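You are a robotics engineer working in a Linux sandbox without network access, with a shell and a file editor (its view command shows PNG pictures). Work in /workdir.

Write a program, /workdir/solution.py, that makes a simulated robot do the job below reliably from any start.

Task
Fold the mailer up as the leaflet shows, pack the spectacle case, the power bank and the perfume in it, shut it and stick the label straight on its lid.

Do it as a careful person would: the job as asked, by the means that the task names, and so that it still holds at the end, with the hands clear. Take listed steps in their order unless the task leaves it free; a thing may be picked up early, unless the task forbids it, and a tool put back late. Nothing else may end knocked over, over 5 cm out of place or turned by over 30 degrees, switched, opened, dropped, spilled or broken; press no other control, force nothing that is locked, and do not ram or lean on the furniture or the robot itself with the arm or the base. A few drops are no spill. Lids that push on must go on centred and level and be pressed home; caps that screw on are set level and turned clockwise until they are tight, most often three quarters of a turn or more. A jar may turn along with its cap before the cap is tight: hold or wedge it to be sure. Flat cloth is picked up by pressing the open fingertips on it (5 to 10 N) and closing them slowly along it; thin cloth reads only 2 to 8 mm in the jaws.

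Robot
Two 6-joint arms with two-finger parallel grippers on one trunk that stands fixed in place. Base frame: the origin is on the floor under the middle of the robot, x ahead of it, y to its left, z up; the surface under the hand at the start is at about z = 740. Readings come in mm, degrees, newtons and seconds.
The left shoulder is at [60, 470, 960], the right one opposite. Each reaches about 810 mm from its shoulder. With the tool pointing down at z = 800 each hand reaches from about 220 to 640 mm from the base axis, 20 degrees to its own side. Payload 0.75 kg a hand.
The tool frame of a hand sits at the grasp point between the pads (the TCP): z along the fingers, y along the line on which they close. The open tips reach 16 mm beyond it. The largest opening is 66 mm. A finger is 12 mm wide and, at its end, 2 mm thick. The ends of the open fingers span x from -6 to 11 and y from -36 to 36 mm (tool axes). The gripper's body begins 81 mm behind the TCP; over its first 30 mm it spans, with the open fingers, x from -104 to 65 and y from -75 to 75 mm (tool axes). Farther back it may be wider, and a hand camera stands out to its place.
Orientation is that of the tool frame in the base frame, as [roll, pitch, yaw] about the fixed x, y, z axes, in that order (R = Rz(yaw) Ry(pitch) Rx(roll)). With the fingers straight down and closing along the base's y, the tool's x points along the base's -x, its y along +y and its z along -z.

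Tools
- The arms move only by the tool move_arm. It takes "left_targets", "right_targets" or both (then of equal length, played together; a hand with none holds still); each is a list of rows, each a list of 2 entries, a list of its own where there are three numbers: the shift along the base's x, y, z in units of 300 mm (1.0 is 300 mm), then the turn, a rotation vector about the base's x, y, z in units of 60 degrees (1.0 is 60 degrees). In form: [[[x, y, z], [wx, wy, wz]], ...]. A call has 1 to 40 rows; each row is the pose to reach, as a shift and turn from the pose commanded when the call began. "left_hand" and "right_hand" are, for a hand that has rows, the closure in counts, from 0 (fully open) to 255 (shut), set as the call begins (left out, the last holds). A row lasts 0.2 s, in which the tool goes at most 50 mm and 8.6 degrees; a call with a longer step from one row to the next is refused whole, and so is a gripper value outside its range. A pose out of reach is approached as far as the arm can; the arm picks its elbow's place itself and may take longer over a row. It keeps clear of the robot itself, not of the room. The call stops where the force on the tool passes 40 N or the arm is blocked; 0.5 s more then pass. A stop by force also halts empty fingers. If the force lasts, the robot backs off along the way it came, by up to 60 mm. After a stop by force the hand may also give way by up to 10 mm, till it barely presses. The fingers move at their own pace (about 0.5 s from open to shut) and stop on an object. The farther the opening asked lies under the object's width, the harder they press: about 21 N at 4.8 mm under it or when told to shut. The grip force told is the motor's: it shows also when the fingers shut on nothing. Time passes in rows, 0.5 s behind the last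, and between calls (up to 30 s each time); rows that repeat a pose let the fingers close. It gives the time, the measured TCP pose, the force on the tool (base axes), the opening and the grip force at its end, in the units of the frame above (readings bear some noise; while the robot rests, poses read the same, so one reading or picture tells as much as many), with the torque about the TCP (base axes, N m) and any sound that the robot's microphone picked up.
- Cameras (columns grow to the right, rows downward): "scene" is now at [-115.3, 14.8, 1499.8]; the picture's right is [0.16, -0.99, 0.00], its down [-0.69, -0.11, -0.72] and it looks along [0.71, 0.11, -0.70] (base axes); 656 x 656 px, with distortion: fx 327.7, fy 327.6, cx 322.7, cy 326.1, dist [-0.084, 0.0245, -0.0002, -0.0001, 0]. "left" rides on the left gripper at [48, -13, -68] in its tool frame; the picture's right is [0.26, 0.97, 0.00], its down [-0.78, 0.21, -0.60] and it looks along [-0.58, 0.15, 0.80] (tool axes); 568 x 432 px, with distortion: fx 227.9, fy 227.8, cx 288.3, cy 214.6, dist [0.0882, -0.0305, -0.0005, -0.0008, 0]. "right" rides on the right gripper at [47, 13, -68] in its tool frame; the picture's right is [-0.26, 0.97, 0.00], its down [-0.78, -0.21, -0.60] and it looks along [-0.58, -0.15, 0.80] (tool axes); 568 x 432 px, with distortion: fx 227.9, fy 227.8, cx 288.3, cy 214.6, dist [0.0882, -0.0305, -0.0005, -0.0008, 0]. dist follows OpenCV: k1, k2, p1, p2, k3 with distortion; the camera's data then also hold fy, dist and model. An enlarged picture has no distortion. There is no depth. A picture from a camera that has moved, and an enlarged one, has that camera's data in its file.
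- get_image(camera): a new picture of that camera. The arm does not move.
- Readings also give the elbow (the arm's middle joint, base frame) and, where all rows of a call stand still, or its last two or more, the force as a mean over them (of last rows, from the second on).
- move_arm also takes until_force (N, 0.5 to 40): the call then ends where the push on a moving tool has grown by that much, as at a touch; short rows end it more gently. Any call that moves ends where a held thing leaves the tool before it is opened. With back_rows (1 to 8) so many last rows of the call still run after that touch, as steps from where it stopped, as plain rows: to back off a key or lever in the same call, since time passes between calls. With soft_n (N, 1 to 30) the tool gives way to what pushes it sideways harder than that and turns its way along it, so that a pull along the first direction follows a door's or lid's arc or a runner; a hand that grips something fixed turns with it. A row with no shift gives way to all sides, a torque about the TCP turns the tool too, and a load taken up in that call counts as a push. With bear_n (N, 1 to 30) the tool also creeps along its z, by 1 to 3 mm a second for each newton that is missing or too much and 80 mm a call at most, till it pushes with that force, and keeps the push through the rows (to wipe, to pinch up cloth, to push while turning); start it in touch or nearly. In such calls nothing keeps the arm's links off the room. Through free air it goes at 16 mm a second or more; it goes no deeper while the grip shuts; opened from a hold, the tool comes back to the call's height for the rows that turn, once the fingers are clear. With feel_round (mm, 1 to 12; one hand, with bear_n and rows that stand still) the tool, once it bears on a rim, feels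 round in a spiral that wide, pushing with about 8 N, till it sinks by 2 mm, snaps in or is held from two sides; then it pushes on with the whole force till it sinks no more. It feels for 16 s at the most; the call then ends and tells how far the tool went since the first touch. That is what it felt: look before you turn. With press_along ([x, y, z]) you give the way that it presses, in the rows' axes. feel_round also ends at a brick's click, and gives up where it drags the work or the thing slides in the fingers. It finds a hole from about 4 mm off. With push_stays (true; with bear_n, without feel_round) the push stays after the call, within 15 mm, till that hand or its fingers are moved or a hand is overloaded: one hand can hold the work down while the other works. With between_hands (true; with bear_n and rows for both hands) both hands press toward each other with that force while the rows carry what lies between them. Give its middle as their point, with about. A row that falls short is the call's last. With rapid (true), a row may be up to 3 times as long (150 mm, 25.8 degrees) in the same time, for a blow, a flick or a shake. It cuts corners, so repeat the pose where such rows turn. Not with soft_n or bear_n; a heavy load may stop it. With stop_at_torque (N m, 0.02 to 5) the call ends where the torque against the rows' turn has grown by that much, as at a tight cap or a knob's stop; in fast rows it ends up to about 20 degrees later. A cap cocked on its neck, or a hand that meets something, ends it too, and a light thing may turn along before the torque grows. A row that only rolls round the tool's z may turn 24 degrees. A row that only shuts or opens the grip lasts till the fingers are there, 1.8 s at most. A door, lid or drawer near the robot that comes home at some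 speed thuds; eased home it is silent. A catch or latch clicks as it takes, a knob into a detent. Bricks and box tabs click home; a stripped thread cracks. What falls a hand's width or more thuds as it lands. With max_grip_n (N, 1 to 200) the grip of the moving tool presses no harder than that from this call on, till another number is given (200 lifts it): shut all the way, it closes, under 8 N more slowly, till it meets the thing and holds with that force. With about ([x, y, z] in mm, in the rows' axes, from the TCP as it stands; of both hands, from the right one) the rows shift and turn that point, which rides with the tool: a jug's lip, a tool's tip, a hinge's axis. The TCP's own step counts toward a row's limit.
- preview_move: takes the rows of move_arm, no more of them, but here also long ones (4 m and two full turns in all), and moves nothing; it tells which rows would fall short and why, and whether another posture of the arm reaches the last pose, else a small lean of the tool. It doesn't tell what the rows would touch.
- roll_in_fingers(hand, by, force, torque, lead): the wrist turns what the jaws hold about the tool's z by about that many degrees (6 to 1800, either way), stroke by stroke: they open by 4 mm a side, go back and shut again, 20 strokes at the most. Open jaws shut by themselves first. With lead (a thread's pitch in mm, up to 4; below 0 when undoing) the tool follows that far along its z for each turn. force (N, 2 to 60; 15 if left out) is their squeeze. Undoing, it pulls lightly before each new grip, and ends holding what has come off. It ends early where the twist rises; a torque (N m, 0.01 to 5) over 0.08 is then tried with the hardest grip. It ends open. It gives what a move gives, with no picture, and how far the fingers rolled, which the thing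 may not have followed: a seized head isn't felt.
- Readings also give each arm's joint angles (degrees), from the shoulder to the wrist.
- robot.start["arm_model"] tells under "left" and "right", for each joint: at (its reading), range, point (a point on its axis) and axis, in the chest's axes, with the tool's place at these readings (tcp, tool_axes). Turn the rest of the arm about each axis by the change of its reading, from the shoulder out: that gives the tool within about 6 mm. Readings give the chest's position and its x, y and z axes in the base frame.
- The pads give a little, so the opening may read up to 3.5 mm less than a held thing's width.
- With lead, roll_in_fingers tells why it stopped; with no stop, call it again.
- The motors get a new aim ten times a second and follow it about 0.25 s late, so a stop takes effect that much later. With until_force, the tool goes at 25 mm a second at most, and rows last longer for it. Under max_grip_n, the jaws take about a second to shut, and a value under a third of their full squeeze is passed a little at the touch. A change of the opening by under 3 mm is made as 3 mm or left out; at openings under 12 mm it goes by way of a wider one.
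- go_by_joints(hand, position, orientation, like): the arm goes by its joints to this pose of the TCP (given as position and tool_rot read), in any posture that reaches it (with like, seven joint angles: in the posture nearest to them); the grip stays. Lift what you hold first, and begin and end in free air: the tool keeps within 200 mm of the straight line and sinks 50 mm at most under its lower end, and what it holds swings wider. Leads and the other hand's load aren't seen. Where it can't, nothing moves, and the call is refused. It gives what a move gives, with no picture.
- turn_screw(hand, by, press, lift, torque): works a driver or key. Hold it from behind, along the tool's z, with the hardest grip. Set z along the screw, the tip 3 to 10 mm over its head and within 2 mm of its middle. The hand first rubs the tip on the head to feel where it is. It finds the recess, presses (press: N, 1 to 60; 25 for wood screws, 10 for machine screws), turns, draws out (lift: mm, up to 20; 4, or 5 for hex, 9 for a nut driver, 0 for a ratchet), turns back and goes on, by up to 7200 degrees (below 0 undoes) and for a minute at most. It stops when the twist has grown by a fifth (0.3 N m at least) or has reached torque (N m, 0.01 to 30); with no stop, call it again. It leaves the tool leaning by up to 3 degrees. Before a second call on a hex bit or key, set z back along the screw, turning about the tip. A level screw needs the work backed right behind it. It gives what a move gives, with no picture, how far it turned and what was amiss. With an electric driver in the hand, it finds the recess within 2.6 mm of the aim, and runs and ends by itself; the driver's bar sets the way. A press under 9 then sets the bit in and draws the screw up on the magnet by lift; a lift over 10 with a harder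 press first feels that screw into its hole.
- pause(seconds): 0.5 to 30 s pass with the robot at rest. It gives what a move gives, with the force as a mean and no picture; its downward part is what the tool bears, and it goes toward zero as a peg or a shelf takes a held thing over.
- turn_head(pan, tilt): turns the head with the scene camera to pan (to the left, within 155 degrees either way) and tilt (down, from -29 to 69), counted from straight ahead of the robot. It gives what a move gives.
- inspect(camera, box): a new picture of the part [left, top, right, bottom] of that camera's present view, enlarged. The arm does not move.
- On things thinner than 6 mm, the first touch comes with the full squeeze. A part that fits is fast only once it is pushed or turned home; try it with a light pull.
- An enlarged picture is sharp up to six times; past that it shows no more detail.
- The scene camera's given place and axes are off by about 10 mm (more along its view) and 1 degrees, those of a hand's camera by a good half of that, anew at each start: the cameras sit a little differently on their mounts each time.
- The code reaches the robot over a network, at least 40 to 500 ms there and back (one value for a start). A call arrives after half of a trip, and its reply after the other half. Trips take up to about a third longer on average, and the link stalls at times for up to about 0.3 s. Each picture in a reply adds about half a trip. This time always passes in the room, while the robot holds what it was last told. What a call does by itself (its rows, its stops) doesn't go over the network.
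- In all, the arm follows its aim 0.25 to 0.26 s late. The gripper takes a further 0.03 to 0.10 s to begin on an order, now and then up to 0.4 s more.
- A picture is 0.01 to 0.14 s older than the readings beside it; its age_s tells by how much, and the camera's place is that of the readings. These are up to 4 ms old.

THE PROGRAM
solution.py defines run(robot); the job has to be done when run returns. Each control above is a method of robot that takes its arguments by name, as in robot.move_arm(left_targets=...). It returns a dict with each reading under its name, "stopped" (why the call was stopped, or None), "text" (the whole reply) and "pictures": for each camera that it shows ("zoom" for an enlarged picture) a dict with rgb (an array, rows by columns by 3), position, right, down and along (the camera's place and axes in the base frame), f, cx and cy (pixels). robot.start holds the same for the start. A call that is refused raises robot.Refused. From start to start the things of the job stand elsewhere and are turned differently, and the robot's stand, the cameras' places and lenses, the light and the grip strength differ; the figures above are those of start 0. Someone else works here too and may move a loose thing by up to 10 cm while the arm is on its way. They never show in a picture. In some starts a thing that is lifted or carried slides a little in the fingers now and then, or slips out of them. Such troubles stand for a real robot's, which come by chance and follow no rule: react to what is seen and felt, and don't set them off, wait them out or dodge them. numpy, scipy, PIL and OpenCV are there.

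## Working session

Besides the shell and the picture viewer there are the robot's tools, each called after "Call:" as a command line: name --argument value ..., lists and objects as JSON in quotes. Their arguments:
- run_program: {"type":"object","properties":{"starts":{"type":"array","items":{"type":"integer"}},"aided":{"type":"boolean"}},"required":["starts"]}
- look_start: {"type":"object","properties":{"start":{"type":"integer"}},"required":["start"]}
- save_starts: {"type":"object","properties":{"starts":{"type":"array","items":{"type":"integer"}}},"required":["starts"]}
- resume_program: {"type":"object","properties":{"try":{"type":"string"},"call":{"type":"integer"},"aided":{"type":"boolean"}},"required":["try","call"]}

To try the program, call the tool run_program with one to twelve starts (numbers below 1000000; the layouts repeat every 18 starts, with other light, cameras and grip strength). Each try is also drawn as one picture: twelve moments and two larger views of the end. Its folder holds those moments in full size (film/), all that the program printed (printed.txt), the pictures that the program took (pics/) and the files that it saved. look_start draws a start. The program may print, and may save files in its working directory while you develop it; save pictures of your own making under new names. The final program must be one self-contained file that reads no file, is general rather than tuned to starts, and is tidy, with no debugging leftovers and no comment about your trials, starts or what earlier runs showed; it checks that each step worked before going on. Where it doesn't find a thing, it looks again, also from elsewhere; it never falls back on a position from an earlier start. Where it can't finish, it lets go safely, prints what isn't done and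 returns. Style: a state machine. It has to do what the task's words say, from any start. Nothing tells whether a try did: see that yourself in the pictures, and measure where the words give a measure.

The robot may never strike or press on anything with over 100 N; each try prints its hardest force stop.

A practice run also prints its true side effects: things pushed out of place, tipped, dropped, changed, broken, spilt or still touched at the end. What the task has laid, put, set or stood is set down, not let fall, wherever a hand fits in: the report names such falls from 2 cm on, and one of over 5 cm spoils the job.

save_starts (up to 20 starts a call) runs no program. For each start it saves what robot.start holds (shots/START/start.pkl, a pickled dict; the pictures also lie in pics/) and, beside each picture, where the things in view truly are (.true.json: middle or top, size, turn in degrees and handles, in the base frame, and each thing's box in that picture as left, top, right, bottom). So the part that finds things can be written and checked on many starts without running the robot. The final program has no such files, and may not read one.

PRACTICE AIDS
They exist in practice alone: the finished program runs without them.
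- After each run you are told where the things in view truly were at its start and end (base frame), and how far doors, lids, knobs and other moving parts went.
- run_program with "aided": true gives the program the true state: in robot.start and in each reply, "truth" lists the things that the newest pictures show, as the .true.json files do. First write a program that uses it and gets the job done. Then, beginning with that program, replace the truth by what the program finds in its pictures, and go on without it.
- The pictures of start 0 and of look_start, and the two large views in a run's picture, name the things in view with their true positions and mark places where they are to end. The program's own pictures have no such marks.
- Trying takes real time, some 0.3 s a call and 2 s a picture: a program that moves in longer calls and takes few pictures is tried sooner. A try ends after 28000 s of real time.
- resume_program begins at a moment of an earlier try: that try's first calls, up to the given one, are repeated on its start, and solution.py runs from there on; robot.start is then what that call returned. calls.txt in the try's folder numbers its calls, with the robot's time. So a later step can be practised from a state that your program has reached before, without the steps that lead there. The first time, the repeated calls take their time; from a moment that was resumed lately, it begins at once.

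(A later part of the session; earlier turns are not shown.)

```bash
cd /workdir/dev && cat goods.py shape.py hand.py job0.py
```

```text
# ---------------------------------------------------------------- finding the goods

PLATFORM = vec(182, 836)        # how far ahead and how high the platform under the arms reaches
CORNERS = np.array(list(product((-0.5, 0.5), (-0.5, 0.5), (0, 1))))


def filled(view, *outlines):
    """The mask of the pixels that convex bodies cover."""
    mask = np.zeros(view.light.shape, np.uint8)
    for points in outlines:
        cv2.fillConvexPoly(mask, cv2.convexHull(np.round(view.project(points)).astype(np.int32)), 1)
    return mask > 0


def open_view(view):
    """The mask of the pixels that neither the platform nor the camera's own fingers can hide."""
    rows, columns = np.indices(view.light.shape)[:, ::4, ::4]
    pixels = np.stack([columns, rows], -1)
    rays = view.on_level(pixels, view.pose[0][2] - 1) - view.pose[0]
    free = view.pose[0][0] + rays[:, 0] * max(0.0, view.pose[0][2] - PLATFORM[1]) > PLATFORM[0] + 12
    if view.hand:
        local = rays @ view.pose[1] @ view.mount[1].T
        x, y = (view.mount[0] + local * ((TIP[2] - view.mount[0][2]) / np.maximum(local[:, 2:], 1e-3)))[:, :2].T
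        free &= (x > 12) | (np.abs(y) < view.gap / 2 - 4)
    return cv2.resize(free.reshape(rows.shape).astype(np.uint8), view.light.shape[::-1], interpolation=cv2.INTER_NEAREST) > 0


def balanced(view):
    """The picture's colours as shares of the table's."""
    pale = view.smooth[::4, ::4].reshape(-1, 3)
    light = pale.min(1)
    low, high = np.percentile(light, (80, 95))
    return view.smooth / np.median(pale[(light >= low) & (light <= high)], 0)


def coloured(view, colour, glare=False):
    """The mask of the pixels that are red, green or black; with glare, also of those that a highlight has paled."""
    r, g, b = np.moveaxis(balanced(view), -1, 0)
    plain = {"red": (r > 1.45 * g + 0.02) & (b > 0.72 * g), "green": (g > 1.35 * r + 0.02) & (g > 1.08 * b),
             "black": (np.maximum(r, g) < 0.42) & (r < 1.12 * b + 0.02) & (g < 1.3 * r + 0.02)}
    paled = {"red": (r > g + 0.1) & (b > g - 0.05), "green": (g > r + 0.05) & (g > b + 0.01),
             "black": (np.maximum(r, g) < 0.62) & (r < b + 0.02) & (g < r + 0.04)}
    mask = plain[colour] | (paled[colour] & glare)
    mask = cv2.morphologyEx(mask.astype(np.uint8), cv2.MORPH_OPEN, np.ones((2, 2), np.uint8))
    return cv2.morphologyEx(mask, cv2.MORPH_CLOSE, np.ones((7, 7), np.uint8)) > 0


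def blobs_of(view, colour, free):
    """The convex masks of the larger patches of a colour, without and with what glare has paled."""
    plain = coloured(view, colour) & free
    for mask in (plain, coloured(view, colour, glare=True) & free):
        count, labels, stats, _ = cv2.connectedComponentsWithStats(mask.astype(np.uint8))
        for index in sorted(range(1, count), key=lambda k: -stats[k, cv2.CC_STAT_AREA])[:8]:
            patch, blob = labels == index, np.zeros(mask.shape, np.uint8)
            if colour != "black" or plain[patch].mean() > 0.1:
                yield cv2.fillConvexPoly(blob, cv2.convexHull(cv2.findNonZero(patch.astype(np.uint8))), 1) > 0


def find_block(view, good, likely):
    """The block of this colour and size that stands where likely holds: how well it agrees (up to 1) and its rough place."""
    free, best = open_view(view), (0.0, None)
    moves = np.vstack([np.zeros(3), np.diag([1, 0.6, 0.5]), -np.diag([1, 0.6, 0.5])])
    for blob in blobs_of(view, good.colour, free):
        def agreement(place):
            shape = filled(view, place.at(CORNERS * (good.size - 0.5 * good.rounding))) & free
            return np.count_nonzero(shape & blob) / np.count_nonzero(shape | blob)

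        x, y, _ = view.on_level(np.argwhere(blob).mean(0)[::-1], TABLE + good.size[2] / 2)[0]
        if likely(x, y):
            place = max((Place(x, y, angle) for angle in range(0, 180, 10)), key=agreement)
            for step in (12, 12, 12, 12, 6, 6, 6, 6, 3, 3, 3, 3, 1.5, 1.5) if agreement(place) > 0.15 else ():
                place = max((place.changed(step * move @ place.R.T) for move in moves), key=agreement)
            best = max(best, (agreement(place), place), key=lambda pair: pair[0])
    return best


def block_edges(view, place, good):
    """The rounded edges of a block that bound it in a picture."""
    half, edges = good.size / 2, []
    eye = place.local(view.pose[0]) - UP * half[2]
    for along, (a, b) in product(range(3), product((-1, 1), repeat=2)):
        way, first, second = np.eye(3)[along], a * np.eye(3)[along - 1], b * np.eye(3)[along - 2]
        core = (first + second) * (half - good.rounding)
        if ((eye - core) @ first > 0) != ((eye - core) @ second > 0):
            out = unit(np.cross(way, eye - core))
            out *= np.sign(out @ (first + second))
            edges += [(core + out * good.rounding + way * t + UP * half[2], way, out) for t in np.arange(9 - half[along], half[along] - 8, 3)]
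    return as_edges(*zip(*edges))


def fit_block(view, place, good, reaches):
    """The exact place of a dark or strongly coloured block on the pale table."""
    colours, free = balanced(view), open_view(view)
    depth = np.abs(colours[..., 0] - colours[..., 1]) - np.sqrt(np.minimum(colours.min(-1), 1.0))
    depth = cv2.morphologyEx(depth.astype(np.float32), cv2.MORPH_CLOSE, np.ones((7, 7), np.uint8))

    def seek(_, u, n, reach):
        found, height = steps_across(depth, u, n, reach, free)
        return found, height > 0.05

    edges = block_edges(view, place, good)
    seen = read(free.astype(np.float32), view.project(place.at(edges[0]))) > 0.5
    return fit_place(view, place, edges[:, seen], reaches, seek)[0] if seen.sum() > 10 else place


# ---------------------------------------------------------------- measuring the mailer

Panel = namedtuple("Panel", "parent out distance outline")


def whole_panels():
    """The panels of both halves by name, each after its parent."""
    panels = {}
    for name, (parent, out, distance, outline) in PANELS.items():
        out, outline = vec(*out, 0), np.array([(x, y, 0) for x, y in outline], float)
        if outline[0, 1] == 0:
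            panels[name] = Panel(parent, out, distance, np.vstack([outline[1:-1], outline[-2:0:-1] * MIRROR["right"]]))
            continue
        for side, mirror in MIRROR.items():
            panels[f"{side} {name}"] = Panel(parent if parent in panels else f"{side} {parent}", out * mirror, distance,
                                             (outline * mirror)[::SIDE[side]])
    return panels


def inside(outline, points):
    """Which flat points lie inside a panel's outline."""
    sides, off = np.roll(outline, -1, 0) - outline, points[:, None] - outline
    return (sides[:, 1] * off[..., 0] >= sides[:, 0] * off[..., 1]).all(1)


def panel_rims():
    """Points round all panels as edges, with the number of each one's panel and of the panel beyond (-1 at a cut)."""
    rims = [(a + (b - a) * t, unit(b - a), np.cross(UP, unit(b - a)), number)
            for number, panel in enumerate(WHOLE.values()) for a, b in zip(panel.outline, np.roll(panel.outline, -1, 0))
            for t in np.linspace(0, 1, 2 * int(np.linalg.norm(b - a) / 5) + 3)[1::2]]
    points, along, outward, numbers = map(np.array, zip(*rims))
    beyond = np.array([inside(panel.outline, points + outward) for panel in WHOLE.values()])
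    return as_edges(points, along, outward), numbers, np.where(beyond.any(0), beyond.argmax(0), -1)


CREASE_RANGE = {"front": (-3, 104), "back": (-3, 100), "lid": (-14, 94), "tuck": (-3, 100), "ear": (-70, 110),
                "wing": (-3, 110), "outer": (-3, 95), "top": (-3, 100), "inner": (-3, 100)}
WHOLE = whole_panels()
RIMS, RIM_PANEL, RIM_BEYOND = panel_rims()


class Shape:
    """The mailer at a place with its creases at certain angles."""

    def __init__(self, place, angles):
        self.place, self.angles, frames = place, angles, {}
        for name, panel in WHOLE.items():
            R, t = frames.get(panel.parent, (place.R, place.origin))
            crease = panel.out * panel.distance + UP * CARD / 2
            turn = rot(vec(panel.out[1], -panel.out[0], 0) * angles.get(name, 0.0))
            frames[name] = R @ turn, t + R @ (crease - turn @ crease)
        self.R, self.t = map(np.array, zip(*frames.values()))

    def changed(self, names, by):
        """This shape with its place changed by the first three values and the named creases by the others."""
        return Shape(self.place.changed(by[:3]), {**self.angles, **{n: self.angles.get(n, 0.0) + b for n, b in zip(names, by[3:])}})

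    def rims(self, chosen, heights):
        """The chosen edges of the panels, each at its height in the card's thickness."""
        panels = RIM_PANEL[chosen]
        return np.einsum("nij,knj->kni", self.R[panels], RIMS[:, chosen] + np.multiply.outer(heights, UP)) + self.t[panels]

    def points(self):
        return self.rims(RIM_PANEL >= 0, 0.0)[0]

    def faces(self, eye):
        """For each panel, the height of the face that shows from a point."""
        return CARD * (((eye - self.t) * self.R[:, :, 2]).sum(1) > 0)

    def cover(self, view, scale=1):
        """The mask of the pixels that the mailer covers, in a picture that is smaller by a scale."""
        mask = np.zeros(view.light[::scale, ::scale].shape, np.uint8)
        corners = [(panel.outline + UP * z) @ R.T + t for panel, z, R, t in zip(WHOLE.values(), self.faces(view.pose[0]), self.R, self.t)]
        pixels = np.round(view.project(np.vstack(corners)) * 16 / scale).astype(np.int32)
        for outline in np.split(pixels, np.cumsum([len(points) for points in corners[:-1]])):
            cv2.fillConvexPoly(mask, outline, 1, shift=4)
        return mask

    def open_cuts(self, eye):
        """The numbers of the edge points at which a cut or a sharp fold shows from a point."""
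        normals = self.R[:, :, 2]
        chosen = np.flatnonzero((RIM_BEYOND < 0) | ((normals[RIM_PANEL] * normals[RIM_BEYOND]).sum(1) < 0.5))
        points, _, outside = self.rims(chosen, CARD / 2)
        facing = 2 * ((outside - points) * (eye - points)).sum(1) > 0.3 * np.linalg.norm(eye - points, axis=1)
        chosen, points = chosen[facing], points[facing]
        shown = points[:, 2] > TABLE + CARD
        for panel, R, t in zip(WHOLE.values(), self.R, self.t):
            start, end = (points - t) @ R - UP * CARD / 2, (eye - t) @ R - UP * CARD / 2
            share = start[:, 2] / (start[:, 2] - end[2])
            shown &= ~((share > 0.004) & (share < 1) & inside(panel.outline, start + share[:, None] * (end - start)))
        return chosen[shown]


class Evidence:
    """What a picture shows of card: where it is, where it is not, and where its cut edges run."""

    def __init__(self, view, covers=()):
        share = balanced(view)
        self.view, self.brown = view, np.minimum((share[..., 0] - share[..., 2]) / (share[..., 0] + share[..., 2] + 0.12), 0.2)
        card, light = (self.brown > 0.11) & (share[..., 0] > 0.12), share.mean(-1)
        dark = (~card & (light < 0.42)).astype(np.uint8)
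        hidden = cv2.morphologyEx(cv2.morphologyEx(dark, cv2.MORPH_CLOSE, np.ones((7, 7))), cv2.MORPH_OPEN, np.ones((13, 13)))
        hidden = hidden | cv2.dilate(hidden, np.ones((9, 9))) & dark
        self.known = (hidden == 0) & (card | (light > 0.2)) & open_view(view) & ~filled(view, *covers)
        self.votes = (np.where(card, 1, -2) * self.known).astype(np.float32)
        slope = np.hypot(*np.gradient(np.log(share[..., 0] + 0.1)))
        within = cv2.erode(cv2.morphologyEx(card.astype(np.uint8), cv2.MORPH_CLOSE, np.ones((5, 5))), np.ones((9, 9))) > 0
        within &= ~filled(view, *covers)
        self.rough = np.where(within, np.minimum(cv2.GaussianBlur(slope, (0, 0), 1.6) / 0.09, 1.3) - 0.35, 0).astype(np.float32)

    def area_score(self, shape):
        """How well a shape's silhouette agrees with the picture, in pixels."""
        return 4 * (shape.cover(self.view, 2) * self.votes[::2, ::2]).sum()

    def full_score(self, shape):
        cuts = self.view.project(shape.rims(shape.open_cuts(self.view.pose[0]), CARD / 2)[0])
        return self.area_score(shape) + 30 * np.nansum(read(self.rough, cuts))

    def shift(self, shape, *steps):
        """Moves a shape, in ever smaller steps, to where its silhouette agrees best."""
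        for step, way in product(steps, np.diag([1, 1, 0.4])):
            shape = max((shape.changed((), way * step * n) for n in (0, -1, 1, -2, 2, -3, 3)), key=self.area_score)
        return shape

    def scan(self, shape, names, step):
        """Sets each named crease to the angle that agrees best."""
        for name in names:
            angles = np.arange(*CREASE_RANGE[name.split()[-1]], step)
            shape = max([shape] + [Shape(shape.place, {**shape.angles, name: angle}) for angle in angles], key=self.full_score)
        return shape

    def fit(self, shape, names, reaches):
        """Lays the shape's outline and cut edges on the picture's."""
        view, everything = self.view, np.arange(len(RIM_PANEL))
        faces = shape.faces(view.pose[0])[RIM_PANEL]
        pixels = view.project(shape.rims(everything, faces))
        beyond = pixels[0] + 4 * across(pixels)
        outer = everything[(read(shape.cover(view), beyond) == 0) & (read(self.known, beyond) == 1)]
        cuts = np.setdiff1d(shape.open_cuts(view.pose[0]), outer)
        cuts = cuts[np.nan_to_num(read(self.rough, pixels[0, cuts])) != 0]
        chosen, heights, count = np.r_[outer, cuts], np.r_[faces[outer], np.full(len(cuts), CARD / 2)], len(outer)

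        def seek(_, u, n, reach):
            found, height = steps_across(self.brown, u, n, reach, self.known)
            steps = np.arange(-reach, reach + 0.1, 0.5)
            ridge = np.nan_to_num(read(self.rough, u[count:, None] + n[count:, None] * steps[:, None]))
            found[count:] = u[count:] + n[count:] * steps[np.argmax(ridge - 0.02 * np.abs(steps), 1), None]
            return found, np.r_[height[:count] > 0.05, ridge.max(1) > 0.25]

        by = fit_outline(view, lambda v: view.project(shape.changed(names, v).rims(chosen, heights)),
                         vec(6, 6, 2, *[3] * len(names)), reaches, seek)[0]
        return shape.changed(names, np.clip(by, -8, 8))

    def measure(self, shape, names):
        """The shape that the picture shows, given that of a guess only the place and the named creases may be wrong."""
        shape = self.fit(self.shift(self.scan(self.shift(shape, 16, 8), names, 6), 6, 3), names, (8, 5))
        return self.fit(self.scan(shape, names, 2.5), names, (5, 4, 3))

    def misfit(self, shape):
        """The pixels in and round a shape that speak against it, as a share of those that speak for it."""
        cover = shape.cover(self.view)
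        wrong = self.votes * (2.0 * cover - cv2.dilate(cover, np.ones((31, 31)))) < 0
        return cv2.morphologyEx(wrong.astype(np.uint8), cv2.MORPH_OPEN, np.ones((5, 5))).sum() / max(1, (self.votes * cover > 0).sum())


# ---------------------------------------------------------------- a hand at the mailer

FINGER = vec(0, 34, 16)     # the tip of the open gripper's working finger


class Hand:
    """A hand at work on the mailer. It is told everything in the mailer's axes, as if it were the left hand."""

    def __init__(self, job, name):
        self.job, self.name, self.rig, self.arm = job, name, job.rig, job.rig.arms[name]
        self.mirror = MIRROR[name]

    def pose(self, point, R, offset=TIP):
        m, box = self.mirror, self.job.box
        return pose_at(box.at(m * point), box.R @ (m[:, None] * R * m), m * offset)

    def where(self, offset=TIP):
        return self.mirror * self.job.box.local(self.arm.point(self.mirror * offset))

    def miss(self):
        return self.mirror * (self.rig.miss(self.name) @ self.job.box.R)

    def go(self, *stops, offset=TIP, push=(0, 0, 0), braced=0.0, grip=None, **options):
        """Leads a point of the tool through stops, each a place and the tool's axes. With braced, the other hand
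        pushes back with that share of the level push."""
        paths = {self.name: [self.pose(*stop, offset) for stop in stops]}
        pushes = {self.name: self.job.box.way(self.mirror * np.atleast_2d(push))}
        if braced:
            other = self.rig.arms[OTHER[self.name]]
            paths[other.hand] = [other.aim]
            pushes[other.hand] = pushes[self.name] * vec(-braced, -braced, 0) + UP * other.push[2]
        self.rig.move(paths, pivot=self.mirror * offset, push=pushes, grip=None if grip is None else {self.name: grip},
                      **options)

    def travel(self, *stops, offset=TIP, **options):
        """Goes by the joints to the first stop and straight on through the others."""
        poses = [self.pose(*stop, offset) for stop in stops]
        self.rig.go(self.name, *self.rig.by_joints(self.name, poses[0]), *poses[1:], **options)

    def settle(self, offset=TIP):
        self.rig.settle(self.name, self.mirror * offset)

    def rise(self, height, **options):
        self.arm.trim = np.zeros(3)
        self.rig.shift(self.name, UP * max(0.0, TABLE + height - self.arm.aim[0][2]), **options)

    def hold(self, x, y, R, z=CARD + 1, force=12.0, grip=SHUT):
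        """Presses the fingertips on the card."""
        self.travel(((x, y, z + 80), R), ((x, y, z + 7), R), grip=grip)
        self.go(((x, y, z), R), step=4)
        self.go(((x, y, z), R), push=(0, 0, -force))

    def let_go(self, height=90.0):
        self.rig.shift(self.name, UP * 6, step=6)
        self.rise(height)


# ---------------------------------------------------------------- the job

# Where each hand looks at the blank from: fingertip x, y, z by the blank's axes; heading, lean and roll of the left hand.
STATIONS = ((70, 90, 170, -60, 10, -90), (40, 120, 130, -90, 40, -90), (-40, 40, 110, -40, 45, -50),
            (130, 60, 120, -130, 40, -130), (20, 20, 100, -90, 25, -150), (-30, 180, 110, -60, 20, -40),
            (150, 10, 110, -70, 35, -80), (0, 200, 100, -100, 45, -110), (-60, 0, 120, -20, 30, -110),
            (60, 100, 80, -80, 5, -30))


class Setup:
    """Finds the blank and learns from it where the hands and the cameras truly are."""

    def __init__(self, robot):
        self.robot, self.rig = robot, Rig(robot)
        self.arms = self.rig.arms
        self.box, self.angles = None, dict.fromkeys(WHOLE, 0.0)
        self.covers = {}        # the corners, in the mailer's axes, of what lies in it or on it

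    def park(self, *hands):
        self.rig.move({hand: self.rig.by_joints(hand, (vec(270, 440 * SIDE[hand], 1040), DOWN)) for hand in hands})

    def views(self, hand, middle, half):
        """Pictures of the table on a hand's side: first the scene camera's, then that hand's from several places."""
        self.park(hand)
        yield self.rig.look("scene", middle, half)
        for x, y in ((270, 440), (250, 270), (360, 400)):
            self.rig.go(hand, *self.rig.by_joints(hand, (vec(x, y * SIDE[hand], 1010), DOWN)))
            yield self.rig.look(hand)

    def survey(self):
        for hand in HANDS:
            self.rig.jump(hand, self.arms[hand].pose())
        self.park(*HANDS)
        for pan, tilt in ((5, 56), (25, 50), (-20, 50)):
            self.rig.take(self.robot.turn_head(pan=pan, tilt=tilt))
            self.box, score = find_blank(self.rig.look("scene"))
            if score > 0.5:
                return
        raise Trouble("the flat mailer is not in sight")

    def stations(self, hand):
        """The poses from which a hand looks at the blank, each drawn toward its shoulder as far as its reach asks."""
        s, home = SIDE[hand], unit((shoulder(hand) - self.box.origin) * [1, 1, 0])
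        for x, y, z, heading, lean, roll in STATIONS:
            p, R = pose_at(self.box.at(x, s * y, z), leaning(s * heading, lean, s * roll))
            far = np.linalg.norm(p - R[:, 2] * HAND_LENGTH - shoulder(hand)) > 480
            poses = [(p + home * by, R) for by in ((0, 30, 60, 90, 120) if far else (0,))]
            yield from [pose for pose in poses if self.arms[hand].room(*pose) >= 8 and off_platform(pose) > 10][:1]

    def calibrate(self):
        rig, rough, sightings = self.rig, self.box, []
        for hand in HANDS:
            arm, own = self.arms[hand], []
            for pose in self.stations(hand):
                before = arm.aim
                try:
                    rig.go(hand, *rig.by_joints(hand, pose))
                except Halt:
                    rig.jump(hand, before)
                    continue
                arm.learn_sag()
                view = rig.look(hand)
                if own:
                    sighting = Sighting(view, self.box, (30, 20, 12, 6, 3, 2) if len(own) < 3 else (12, 6, 3, 2))
                else:
                    sighting = Sighting(view, find_blank(view)[0] or self.box, (45, 30, 20, 12, 6, 3, 2))
                if sighting.count < 40:
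                    continue
                own.append(sighting)
                self.box, misses = adjust_arms(self.arms, sightings + own, self.box, rough)
                arm.aim = arm.pose(arm.aim_q)
            if len(own) < 5:
                raise Trouble(f"the {hand} hand's camera does not see the mailer well")
            sightings += own
            self.park(hand)
        say('cal', misses)
        self.box, misses = adjust_arms(self.arms, [s for s, miss in zip(sightings, misses) if miss < 5], self.box, rough)
        say('cal', misses)
        for arm in self.arms.values():
            arm.aim = arm.pose(arm.aim_q)
        view = rig.look("scene", self.box.at(90, 0, 0), 290)
        seen = find_blank(view)[0]
        require(seen and seen.near(rough, 15, 5), "the mailer has moved")
        pose = self.box.camera_seeing(seen, view.pose)
        view.pose = pose
        by = fit_outline(view, lambda v: view.project(self.box.at(FLAT_EDGES), moved(pose, v)), vec(30, 30, 30, 2, 2, 2),
                         (20, 10, 5, 2))[0]
        pose = moved(pose, by)
        rig.scene_error = np.r_[pose[0] - view.told[0], rotvec(pose[1] @ view.told[1].T)]
        rig.scene.pose = moved(rig.scene.told, rig.scene_error)
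        if np.linalg.norm(rig.scene_error[:3]) > 45 or np.linalg.norm(rig.scene_error[3:]) > 4 or np.median(misses) > 2:
            raise Trouble("the cameras do not agree on where the mailer is")

    def see(self, *creases):
        """Measures where the mailer is and how the named creases stand. Gives what the picture shows."""
        shape = Shape(self.box, self.angles)
        for margin in (50, 150):
            points = shape.points()
            low, high = points.min(0), points.max(0)
            view = self.rig.look("scene", (low + high) / 2, max(180, (high - low).max() / 2) + margin)
            seen = Evidence(view, [self.box.at(corners) for corners in self.covers.values()])
            shape = seen.measure(shape, creases)
            self.seen(shape, creases, seen.misfit(shape))
            if seen.misfit(shape) < 0.1:
                self.box, self.angles = shape.place, shape.angles
                return seen
        raise Trouble("the mailer does not look as it should")

    def expect(self, limits, *creases):
        """Checks by sight that creases stand within limits, and measures others along with them."""
        self.angles.update({name: np.mean(limit) for name, limit in limits.items()})
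        self.see(*creases, *limits)
        for name, (low, high) in limits.items():
            if not low <= self.angles[name] <= high:
                raise Trouble(f"the {name} crease stands at {self.angles[name]:.0f} degrees")
```

```bash
cd /workdir/dev && cat fold.py
```

```text
# ---------------------------------------------------------------- folding

def curve(table):
    """The function that joins the points of a table by straight lines."""
    return lambda x: np.interp(x, list(table), list(table.values()))


def arc(start, end, step=8.0):
    return np.linspace(start, end, int(abs(end - start) / step) + 2)


class Crease:
    """A point on a crease, with the way out along the unfolded panel, that panel's inner normal and the crease's length."""

    def __init__(self, origin, out, length, up=UP):
        self.origin, self.out, self.length, self.up = vec(*origin), vec(*out), length, vec(*up)

    def turn(self, angle):
        return rot(np.cross(self.out, self.up) * angle)

    def point(self, angle, radius, behind=0.0):
        """A point of the folded panel, or this far behind its middle plane."""
        return self.origin + self.turn(angle) @ (self.out * radius - self.up * behind)

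    def carry(self, angle, point):
        return self.origin + (point - self.origin) @ self.turn(angle).T

    def polar(self, point):
        """The angle and the radius at which a point lies."""
        out, up = (point - self.origin) @ self.out, (point - self.origin) @ self.up
        return vec(np.degrees(np.arctan2(up, out)), np.hypot(out, up))

    def force(self, angle, radius, inward=0.0):
        """The force that folds the panel on, together with one toward the crease."""
        return self.turn(angle) @ (self.up * self.length * (0.5 + angle / 140) / radius - self.out * inward)

    def fork(self, lean, side=1):
        """Tool axes for an open gripper whose working finger is the outer one; its tip leans toward the crease."""
        return self.turn(-lean) @ axes(-self.up, self.out * side)


def back(y):
    return Crease((59, y, CARD / 2), (1, 0, 0), 190)


def front(y):
    return Crease((-59, y, CARD / 2), (-1, 0, 0), 190)


def flank(x):
    return Crease((x, 98, CARD / 2), (0, 1, 0), 120)


def lid(y=0.0):
    return Crease((60, y, RIM), UP, 173, up=(-1, 0, 0))


EAR_SEATED = 92.0               # the back wall's angle when its ears stand on the base
RIM = 64.4                      # the height of the mailer's walls
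INNER = FINGER * [1, -1, 1]     # the tip of the other finger
PAD = vec(0, 0, 6)


class Folder(Setup):
    """Folds the blank up."""

    def __init__(self, robot):
        super().__init__(robot)
        self.left, self.right = self.hands = [Hand(self, name) for name in HANDS]
        self.holding = dict.fromkeys(HANDS)     # the part of the mailer that each hand has hold of

    def drag(self, goal):
        """Slides the mailer to a place with a hand on each side flap."""
        rig, start = self.rig, self.box
        R, spot = leaning(-60, 12), vec(40 if self.angles["back"] < 10 else 24, 140, CARD + 2)

        def both(point, force=0.0, **options):
            rig.move({hand.name: [hand.pose(point, R)] for hand in self.hands},
                     push=dict.fromkeys(HANDS, -force * UP), **options)

        rig.move({hand.name: rig.by_joints(hand.name, hand.pose(spot + vec(0, 30, 90), R)) for hand in self.hands},
                 grip=dict.fromkeys(HANDS, SHUT))
        both(spot + UP * 6)
        both(spot, 6, step=4)
        by = vec(*(goal.origin - start.origin)[:2], goal.angle - start.angle)
        paths = {name: [] for name in HANDS}
        for share in np.linspace(0.25, 1, 4):
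            self.box = start.changed(by * [share, min(1, 2 * share), share])
            for hand in self.hands:
                paths[hand.name].append(hand.pose(spot, R))
        rig.move(paths, step=10, push={name: -7 * UP + 5 * unit(paths[name][-1][0] - self.arms[name].aim[0])
                                       for name in HANDS})
        both(spot, 4)
        say('   dragged', *[hand.where() for hand in self.hands])
        rig.move({hand.name: [hand.pose(hand.where() + vec(-4, 0, 10), R)] for hand in self.hands}, step=6)
        both(spot + vec(-5, 50, 100))

    def clear(self, *hands):
        """Takes hands out of the scene camera's way."""
        self.rig.move({hand.name: self.rig.by_joints(hand.name, pose_at(vec(self.box.origin[0] - 20, SIDE[hand.name] * 300, 900),
                                                                        Rz(SIDE[hand.name] * -90) @ Ry(-20) @ DOWN @ Rz(SIDE[hand.name] * -90)))
                       for hand in hands or self.hands})

    def pry(self, hand, crease, radius, pinch, height, slant=0.0, side=1):
        """Raises a flat panel by pressing a fingertip against its edge, whose normal is turned by slant. Gives the
        height to which the edge came along."""
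        normal, finger = Rz(slant) @ crease.out, FINGER * [1, side, 1]

        def stop(t, out=1.0, up=0.0):
            point = crease.point(t, radius) + crease.turn(t) @ normal * out
            return point + UP * (level - CARD / 2 + up), Rz(slant) @ crease.fork(15 - 0.2 * t, side)

        def outside():
            point = hand.where(finger) + UP * (CARD / 2 - level)
            t = crease.polar(point)[0]
            return (point - crease.point(t, radius)) @ crease.turn(t) @ normal

        level, log = 0.5, []
        hand.travel(stop(0, 7, 70), stop(0, 7, 8), offset=finger, grip=OPEN)
        hand.settle(finger)
        hand.go(stop(0, 7), offset=finger, push=-4 * UP, step=4)
        level, edge = hand.where(finger)[2], outside()
        log.append((level, edge))
        for force in (4, 7, 10, 13):
            hand.go(stop(0, 0), offset=finger, push=-force * normal - (3 + force / 6) * UP, step=3, braced=0.75)
            edge, before = outside(), edge
            log.append((hand.where(finger)[2], edge))
            if force > 4 and edge < 3.5 and before - edge < 0.8:
                break
        level, reached = min(level, hand.where(finger)[2]), 0.0
        for lift in (0, 2, 5, 10, *range(14, height + 30, 4)):
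            t = np.degrees(np.arcsin(min(lift, reached + 10) / radius))
            lifting = (crease.force(t, radius) + UP * (1.5 + 0.5 * max(0, lift - reached - 10))) * min(1, lift / 6)
            hand.go(stop(t, edge), offset=finger, step=9, braced=0.85, push=lifting - crease.turn(t) @ normal * pinch)
            log.append((hand.where(finger)[2], outside()))
            if outside() < edge - 10:
                break
            reached = hand.where(finger)[2] - level
            if reached > height:
                break
        say('   pry', ' '.join(f'{z:.1f}/{o:.1f}' for z, o in log))
        self.mark('pried', hand, finger)
        hand.go(stop(t, 3), stop(t * 0.6, 14), offset=finger, step=12, braced=0.7)
        return reached

    def sweep(self, hand, crease, start, end, radius, tool, inward, run_up):
        """Slips a fingertip under a panel that has been pried up, or behind one that stands beyond the starting angle,
        and folds the panel on. The fingertip's radius and the tool's axes go by the angle."""
        finger, level = INNER, 0.0

        def stop(t, out=0.0, up=0.0):
            point = crease.point(t, radius(t) + out, min(3, t / 5))
            return (*point[:2], max(point[2], level) + up), tool(t)

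        if start:
            hand.travel(stop(start, 0, 70), stop(start), offset=finger, grip=OPEN)
        else:
            hand.travel(stop(0, run_up, 20), stop(0, run_up, 6), offset=finger, grip=OPEN)
            hand.go(stop(0, run_up, -1), offset=finger, push=-4 * UP, step=4)
            level = hand.where(finger)[2] + 2.4
            hand.go(stop(0, run_up), offset=finger)
            hand.settle(finger)
            say('   level', level - 2.4, hand.where(finger))
            level += 0.8
            hand.go(stop(0), offset=finger, step=8, push=UP)
        self.mark('under', hand, finger)
        hand.go(*map(stop, arc(start, end)), offset=finger, step=radius(end) / 7, rest=1, braced=0.7,
                push=[crease.force(t, radius(t), np.interp(t, (25, 50), (inward, 0))) for t in arc(start, end)])
        self.mark('swept', hand, finger)
        return stop

    # The back wall

    def lift_lid(self):
        self.right.hold(100, 55, leaning(-70, 40, 165), force=20)
        self.pry(self.left, Crease((122, 110, CARD / 2), (1, 0, 0), 173), 100.6, 10, 40, 20, side=-1)
        self.right.let_go(40)
        self.mark('lid', self.left, INNER)

    def raise_back_wall(self):
        hand, crease = self.left, back(102)
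        turn, pitch, lean = curve({15: 20, 50: 0}), curve({35: 40, 110: 10}), curve({5: 8, 45: 37})
        self.right.hold(-30, -5, leaning(-82, 40, 165), force=16)
        stop = self.sweep(hand, crease, 0, 120, curve({0: 146, 32: 133, 75: 103}),
                          lambda t: Rz(turn(t)) @ Ry(pitch(t)) @ leaning(-90, lean(t), 180), 0, 24)
        hand.go(*map(stop, arc(120, 40, 14)[1:]), offset=INNER, step=30, braced=0.7)
        self.rig.shift(hand.name, self.box.way(15, 70, 5))
        self.right.let_go()

    # The front wall

    def wall_grip(self):
        """The stop at which a hand pinches the upright front wall."""
        return front(43).point(90, 22), leaning(-90, 24, 180)

    def hold_base(self):
        if self.holding["right"] != "base":
            self.right.hold(40, 50, leaning(-96, 31, -135), force=20)
            self.holding["right"] = "base"

    def lift_front_wall(self):
        self.hold_base()
        self.pry(self.left, front(-25), 62.5, 12, 35, side=-1)

    def raise_front_wall(self):
        hand, crease = self.left, front(22)
        R = crease.turn(-20) @ leaning(-90, 15)
        self.hold_base()
        stop = self.sweep(hand, crease, 25 if self.angles["front"] > 50 else 0, 140,
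                          curve({0: 57, 30: 52, 64: 48, 140: 48, 170: 52}), lambda t: R, 4, 12)
        for t, force in ((152, 12), (160, 17), (163, 20), (165, 23), (166, 26)):
            hand.go(stop(t), offset=INNER, step=5, push=-force * UP, rest=1)
            self.mark('pressed', hand, INNER)
            if np.linalg.norm(hand.arm.force) > 27:
                break
        hand.go(*map(stop, arc(160, 75, 16)), offset=INNER, step=14, braced=0.7)
        hand.rise(130)
        self.right.let_go(130)
        self.holding["right"] = None

    def take_front_wall(self, hand):
        """Pinches the front wall and presses it down; if the other hand had it, that one lets go."""
        point, R = self.wall_grip()
        if self.holding[hand.name] != "front":
            hand.travel((point - R[:, 2] * 70, R), (point, R), grip=30)
            hand.settle()
            self.rig.grip(hand.name, SHUT)
            self.holding[hand.name] = "front"
        hand.go((point, R), push=-14 * UP)
        for other in self.hands:
            if other is not hand and self.holding[other.name] == "front":
                self.leave_front_wall(other)

    def leave_front_wall(self, hand):
        point, R = self.wall_grip()
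        hand.go((point, R))
        hand.go((point, R), grip=48, rest=2)
        hand.go((point + vec(0, 10, 60), R), (point + vec(0, 40, 130), R))
        self.holding[hand.name] = None

    # The ears

    def fold_front_ear(self, hand, gap):
        """Leads the ear round with the inner finger and squeezes it against the wall."""
        crease, R = Crease((-59, 95, 30), (0, 1, 0), 57, up=(1, 0, 0)), leaning(-90, 24)
        start = crease.point(-65, 42)
        hand.travel((start + UP * 70, R), (start, R), offset=FINGER, grip=OPEN)
        hand.go(*[(crease.point(t, 37), R) for t in arc(-60, 140, 16)], offset=FINGER, step=12)
        self.mark('led', hand, FINGER)
        hand.go(((-55, 64, 30), R), grip=gap, rest=2 if gap > 12 else 5, step=8)
        self.mark('squeezed', hand)
        hand.go(*[(crease.point(t, 37), R) for t in arc(140, 60, 20)], (crease.point(60, 37) + UP * 70, R), offset=FINGER,
                grip=OPEN, step=16)
        hand.go(((-20, 180, 120), R))

    def fold_back_ear(self, hand, rest):
        """Sweeps the ear up and over with the outer finger, following the wall as it gives."""
        wall, radius = curve({0: rest, 40: rest + 5, 90: rest, 170: rest - 8}), curve({0: 47, 40: 42, 90: 36, 170: 38})

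        def crease(t):
            return Crease(back(95).point(wall(t), 26), (0, 1, 0), 57, up=back(0).turn(wall(t)) @ UP)

        def stop(t, by=(0, 0, 0)):
            return crease(t).point(t, radius(t), 4) + by, Ry(-14) @ flank(0).fork(curve({0: 25, 90: 10, 170: 18})(t))

        low = 6 - stop(0)[0][2]
        hand.travel(stop(0, (0, 20, 80)), stop(0, (0, 15, low)), offset=FINGER, grip=OPEN)
        hand.settle(FINGER)
        hand.go(stop(0, (0, 0, low)), offset=FINGER, step=10)
        self.mark('under', hand, FINGER)
        hand.go(*map(stop, arc(0, 162, 12)), offset=FINGER, step=7, rest=1, push=[crease(t).force(t, 40) for t in arc(0, 162, 12)])
        self.mark('over', hand, FINGER)
        hand.go(*map(stop, arc(162, 70, 20)), stop(70, (0, 10, 70)), offset=FINGER, step=16)
        hand.go(stop(70, (-20, 100, 70)), offset=FINGER)

    # The side walls

    def carry(self, hand, stop, goal, force=14.0):
        """Slides the mailer to a place by the hand that pinches it."""
        hand.go(stop, push=-2 * UP)
        self.box = goal
        hand.go(stop, step=18, turn=5, push=-2 * UP)
        hand.go(stop, push=-force * UP)

    def raise_side(self, hand, holder, held, tilted, pitch, meanwhile):
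        """While the holder tilts the mailer, gets the outer finger under the side flap; then curls the flap up and over,
        and pins the mailer down by it for a while."""
        def stop(y, z, lean=34):
            return (-10, y, z), Ry(-np.interp(y, (120, 200), (pitch, 0))) @ flank(0).fork(lean)

        holder.go(tilted, step=12)
        hand.travel(stop(243, 70, 28), stop(240, 4), offset=FINGER, grip=OPEN)
        hand.settle(FINGER)
        hand.go(stop(222, 4), stop(214, 11), offset=FINGER, step=7)
        self.mark('under', hand, FINGER)
        holder.go(held, step=10, turn=4)
        holder.go(held, push=-14 * UP)
        self.mark('down', hand, FINGER)
        way = [(200, 36), (182, 64), (152, 90), (118, 102), (85, 99), (66, 86), (58, 66)]
        push = [(0, -1.5, 1), (0, -1.5, 1), (0, -1.5, 0), (0, -2, 0), (0, -2, -1), (0, -1.5, -2), (0, 0, -3)]
        hand.go(*[stop(*point) for point in way], offset=FINGER, step=11, push=push, braced=0.7)
        self.mark('curled', hand, FINGER)
        meanwhile()
        hand.go(*[stop(*point) for point in way[-2:1:-1]], stop(165, 150), offset=FINGER, step=22)

    def ear_grip(self, wall, turn=0.0):
        """The stop at which a hand pinches a back ear that is turned outward by so many degrees."""
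        return (back(98 + 0.63 * turn).point(wall, 18, -36),
                Rz(-turn) @ Ry(-np.interp(wall, (30, 92), (-18, 32))) @ flank(0).fork(0, -1))

    def take_back_ear(self, hand):
        if self.holding[hand.name] != "ear":
            point, R = self.ear_grip(self.angles["back"])
            hand.travel((point - R[:, 2] * 90, R), (point, R), offset=PAD, grip=30)
            hand.settle(PAD)
            self.rig.grip(hand.name, SHUT)
            self.holding[hand.name] = "ear"
            self.mark('took ear', hand, PAD)

    def draw_back_wall(self, hand, end, turn=0.0):
        """Draws the back wall to an angle by its ear."""
        start, self.angles["back"] = self.angles["back"], end
        forward, down = curve({0: 1, 15: 2, 50: 0}), curve({35: 3, 55: 8, 84: 9, 92: 16})
        hand.go(*[self.ear_grip(t, turn) for t in arc(start, end)], offset=PAD, step=6, rest=1,
                push=[(-forward(t - start), 0, -down(t)) for t in arc(start, end)])
        self.mark('drawn', hand, PAD)

    def seat_back_ear(self, hand):
        """Draws the back wall up till its ear stands on the base. On the way the front ear has to slip between the
        fingers; where it blocks them, they go back and aim beside it."""
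        for turn in (0, 10, 16, 5, -5):
            if turn:
                self.draw_back_wall(hand, 58, turn)
            self.draw_back_wall(hand, EAR_SEATED, turn)
            if hand.where(PAD)[2] < self.ear_grip(EAR_SEATED)[0][2] + 3.5:
                return
        raise Trouble("the back wall does not come up")

    def ease_back_wall(self, hand):
        """Sets the seated back wall just short of upright: any farther, the inner wall catches on it."""
        (p, R), hinge, turn = hand.arm.pose(), self.box.at(back(0).origin), rot(self.box.way(0, 5, 0))
        self.rig.go(hand.name, (hinge + turn @ (p - hinge), turn @ R), turn=2, rest=1, push=-8 * UP)
        self.angles["back"] = EAR_SEATED - 5
        self.mark('eased', hand, PAD)

    def leave_back_ear(self, hand):
        point, R = self.ear_grip(self.angles["back"])
        self.rig.go(hand.name, hand.arm.aim, grip=24, rest=2)
        hand.go((point - R[:, 2] * 70, R), (point - R[:, 2] * 90 + vec(0, 50, 30), R), offset=PAD)
        self.holding[hand.name] = None

    def straighten_lid(self, hand):
        """Bends the lid back from the upright wall: while it leans forward, its wings trap the side flaps. The finger
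        pushes high up and as near to the ear that is held as it reaches, since the mailer swings round that ear."""
        def stop(t, y):
            return lid(y).point(t, 153, -CARD / 2), leaning(-45, 35)

        near = max((-25, 0, 25, 50), key=lambda y: min(hand.arm.room(*hand.pose(*stop(-19, y))), 10))
        hand.travel(stop(28, 165), stop(24, near), grip=SHUT)
        hand.go(*[stop(t, near) for t in arc(14, -19)], step=16, rest=1, push=(0.6, 0, 0), braced=0.7)
        self.mark('lid back', hand)
        hand.go(stop(0, near), stop(20, near), step=25, braced=0.7)
        hand.go(stop(28, 165))
        self.angles["lid"] = -4.0

    def roll_grip(self, lean=0):
        return (-6, 94.5, 25), Ry(-21) @ flank(0).fork(lean)

    def roll_side(self, hand):
        """Rolls the inner wall over with the far finger while the near one backs the outer wall, and squeezes."""
        def stop(y, z, lean):
            return (-8.5, y, z), Ry(-22) @ flank(0).fork(lean)

        hand.travel(stop(172, 150, 36), stop(170, 92, 36), offset=INNER, grip=OPEN)
        hand.go(stop(135, 97, 38), stop(112, 101, 40), offset=INNER, step=11, push=(0, -1.5, 0), braced=0.7)
        self.mark('r112', hand, INNER)
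        self.expect({"back": (80, 97)}, "lid", f"{hand.name} outer")
        for y, z, push in ((80, 97, (0, -2, -1)), (62, 84, (0, -1.5, -2)), (84, 72, (0, -1, -4)), (62, 80, (0, -1.5, -2))):
            hand.go(stop(y, z, 42), offset=INNER, step=11, push=push, braced=0.7)
            self.mark(f'r{z}', hand, INNER)
        for near, far in (((100, 43), (54, 64)), ((100, 35), (58, 45)), ((100, 28), (69, 30)), ((100, 22), (82, 21))):
            across = vec(*near) - far
            hand.go(stop(*(vec(*near) + far) / 2, np.degrees(np.arctan2(-across[1], across[0]))),
                    grip=np.linalg.norm(across), step=10, push=-3 * UP, braced=0.7)
            self.mark('roll', hand)
        hand.go(self.roll_grip(), grip=SHUT, rest=3)
        self.mark('squeezed', hand)

    def take_roll(self, hand):
        if self.holding[hand.name] != "roll":
            point, R = self.roll_grip()
            hand.travel((point - R[:, 2] * 80 + vec(0, 50, 10), R), (point - R[:, 2] * 65, R), (point, R), grip=36)
            hand.settle()
            self.rig.grip(hand.name, SHUT)
            hand.go((point, R), push=-8 * UP)
            self.holding[hand.name] = "roll"

    def leave_roll(self, hand):
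        point, R = self.roll_grip()
        hand.go((point, R))
        hand.go((point, R), grip=30, rest=1)
        hand.go((point - R[:, 2] * 65, R), (point - R[:, 2] * 80 + vec(0, 50, 10), R))
        self.holding[hand.name] = None

    def latch(self, hand, heard):
        """Rocks the pinched roll till its tabs click. Leaning out lifts them over the base; where they hang too high
        already, the jaws lean out loosely and take a new grip. Leaning in then sinks the tabs into their slots."""
        for lean in (9, 12, 12):
            if hand.arm.gap < 9.2:
                hand.go(self.roll_grip(), grip=20, rest=1)
                hand.go(self.roll_grip(lean), turn=3)
            for angle, down in ((lean, 0), (0, 4), (-9, 12), (0, 8)):
                hand.go(self.roll_grip(angle), grip=SHUT, rest=2, turn=3, push=-down * UP)
                self.mark(f'lean{angle}', hand)
                if self.rig.clicks >= heard + 2:
                    hand.go(self.roll_grip(), turn=3, push=-8 * UP)
                    self.holding[hand.name] = "roll"
                    return
        raise Trouble(f"the {hand.name} wall's tabs do not click")
```

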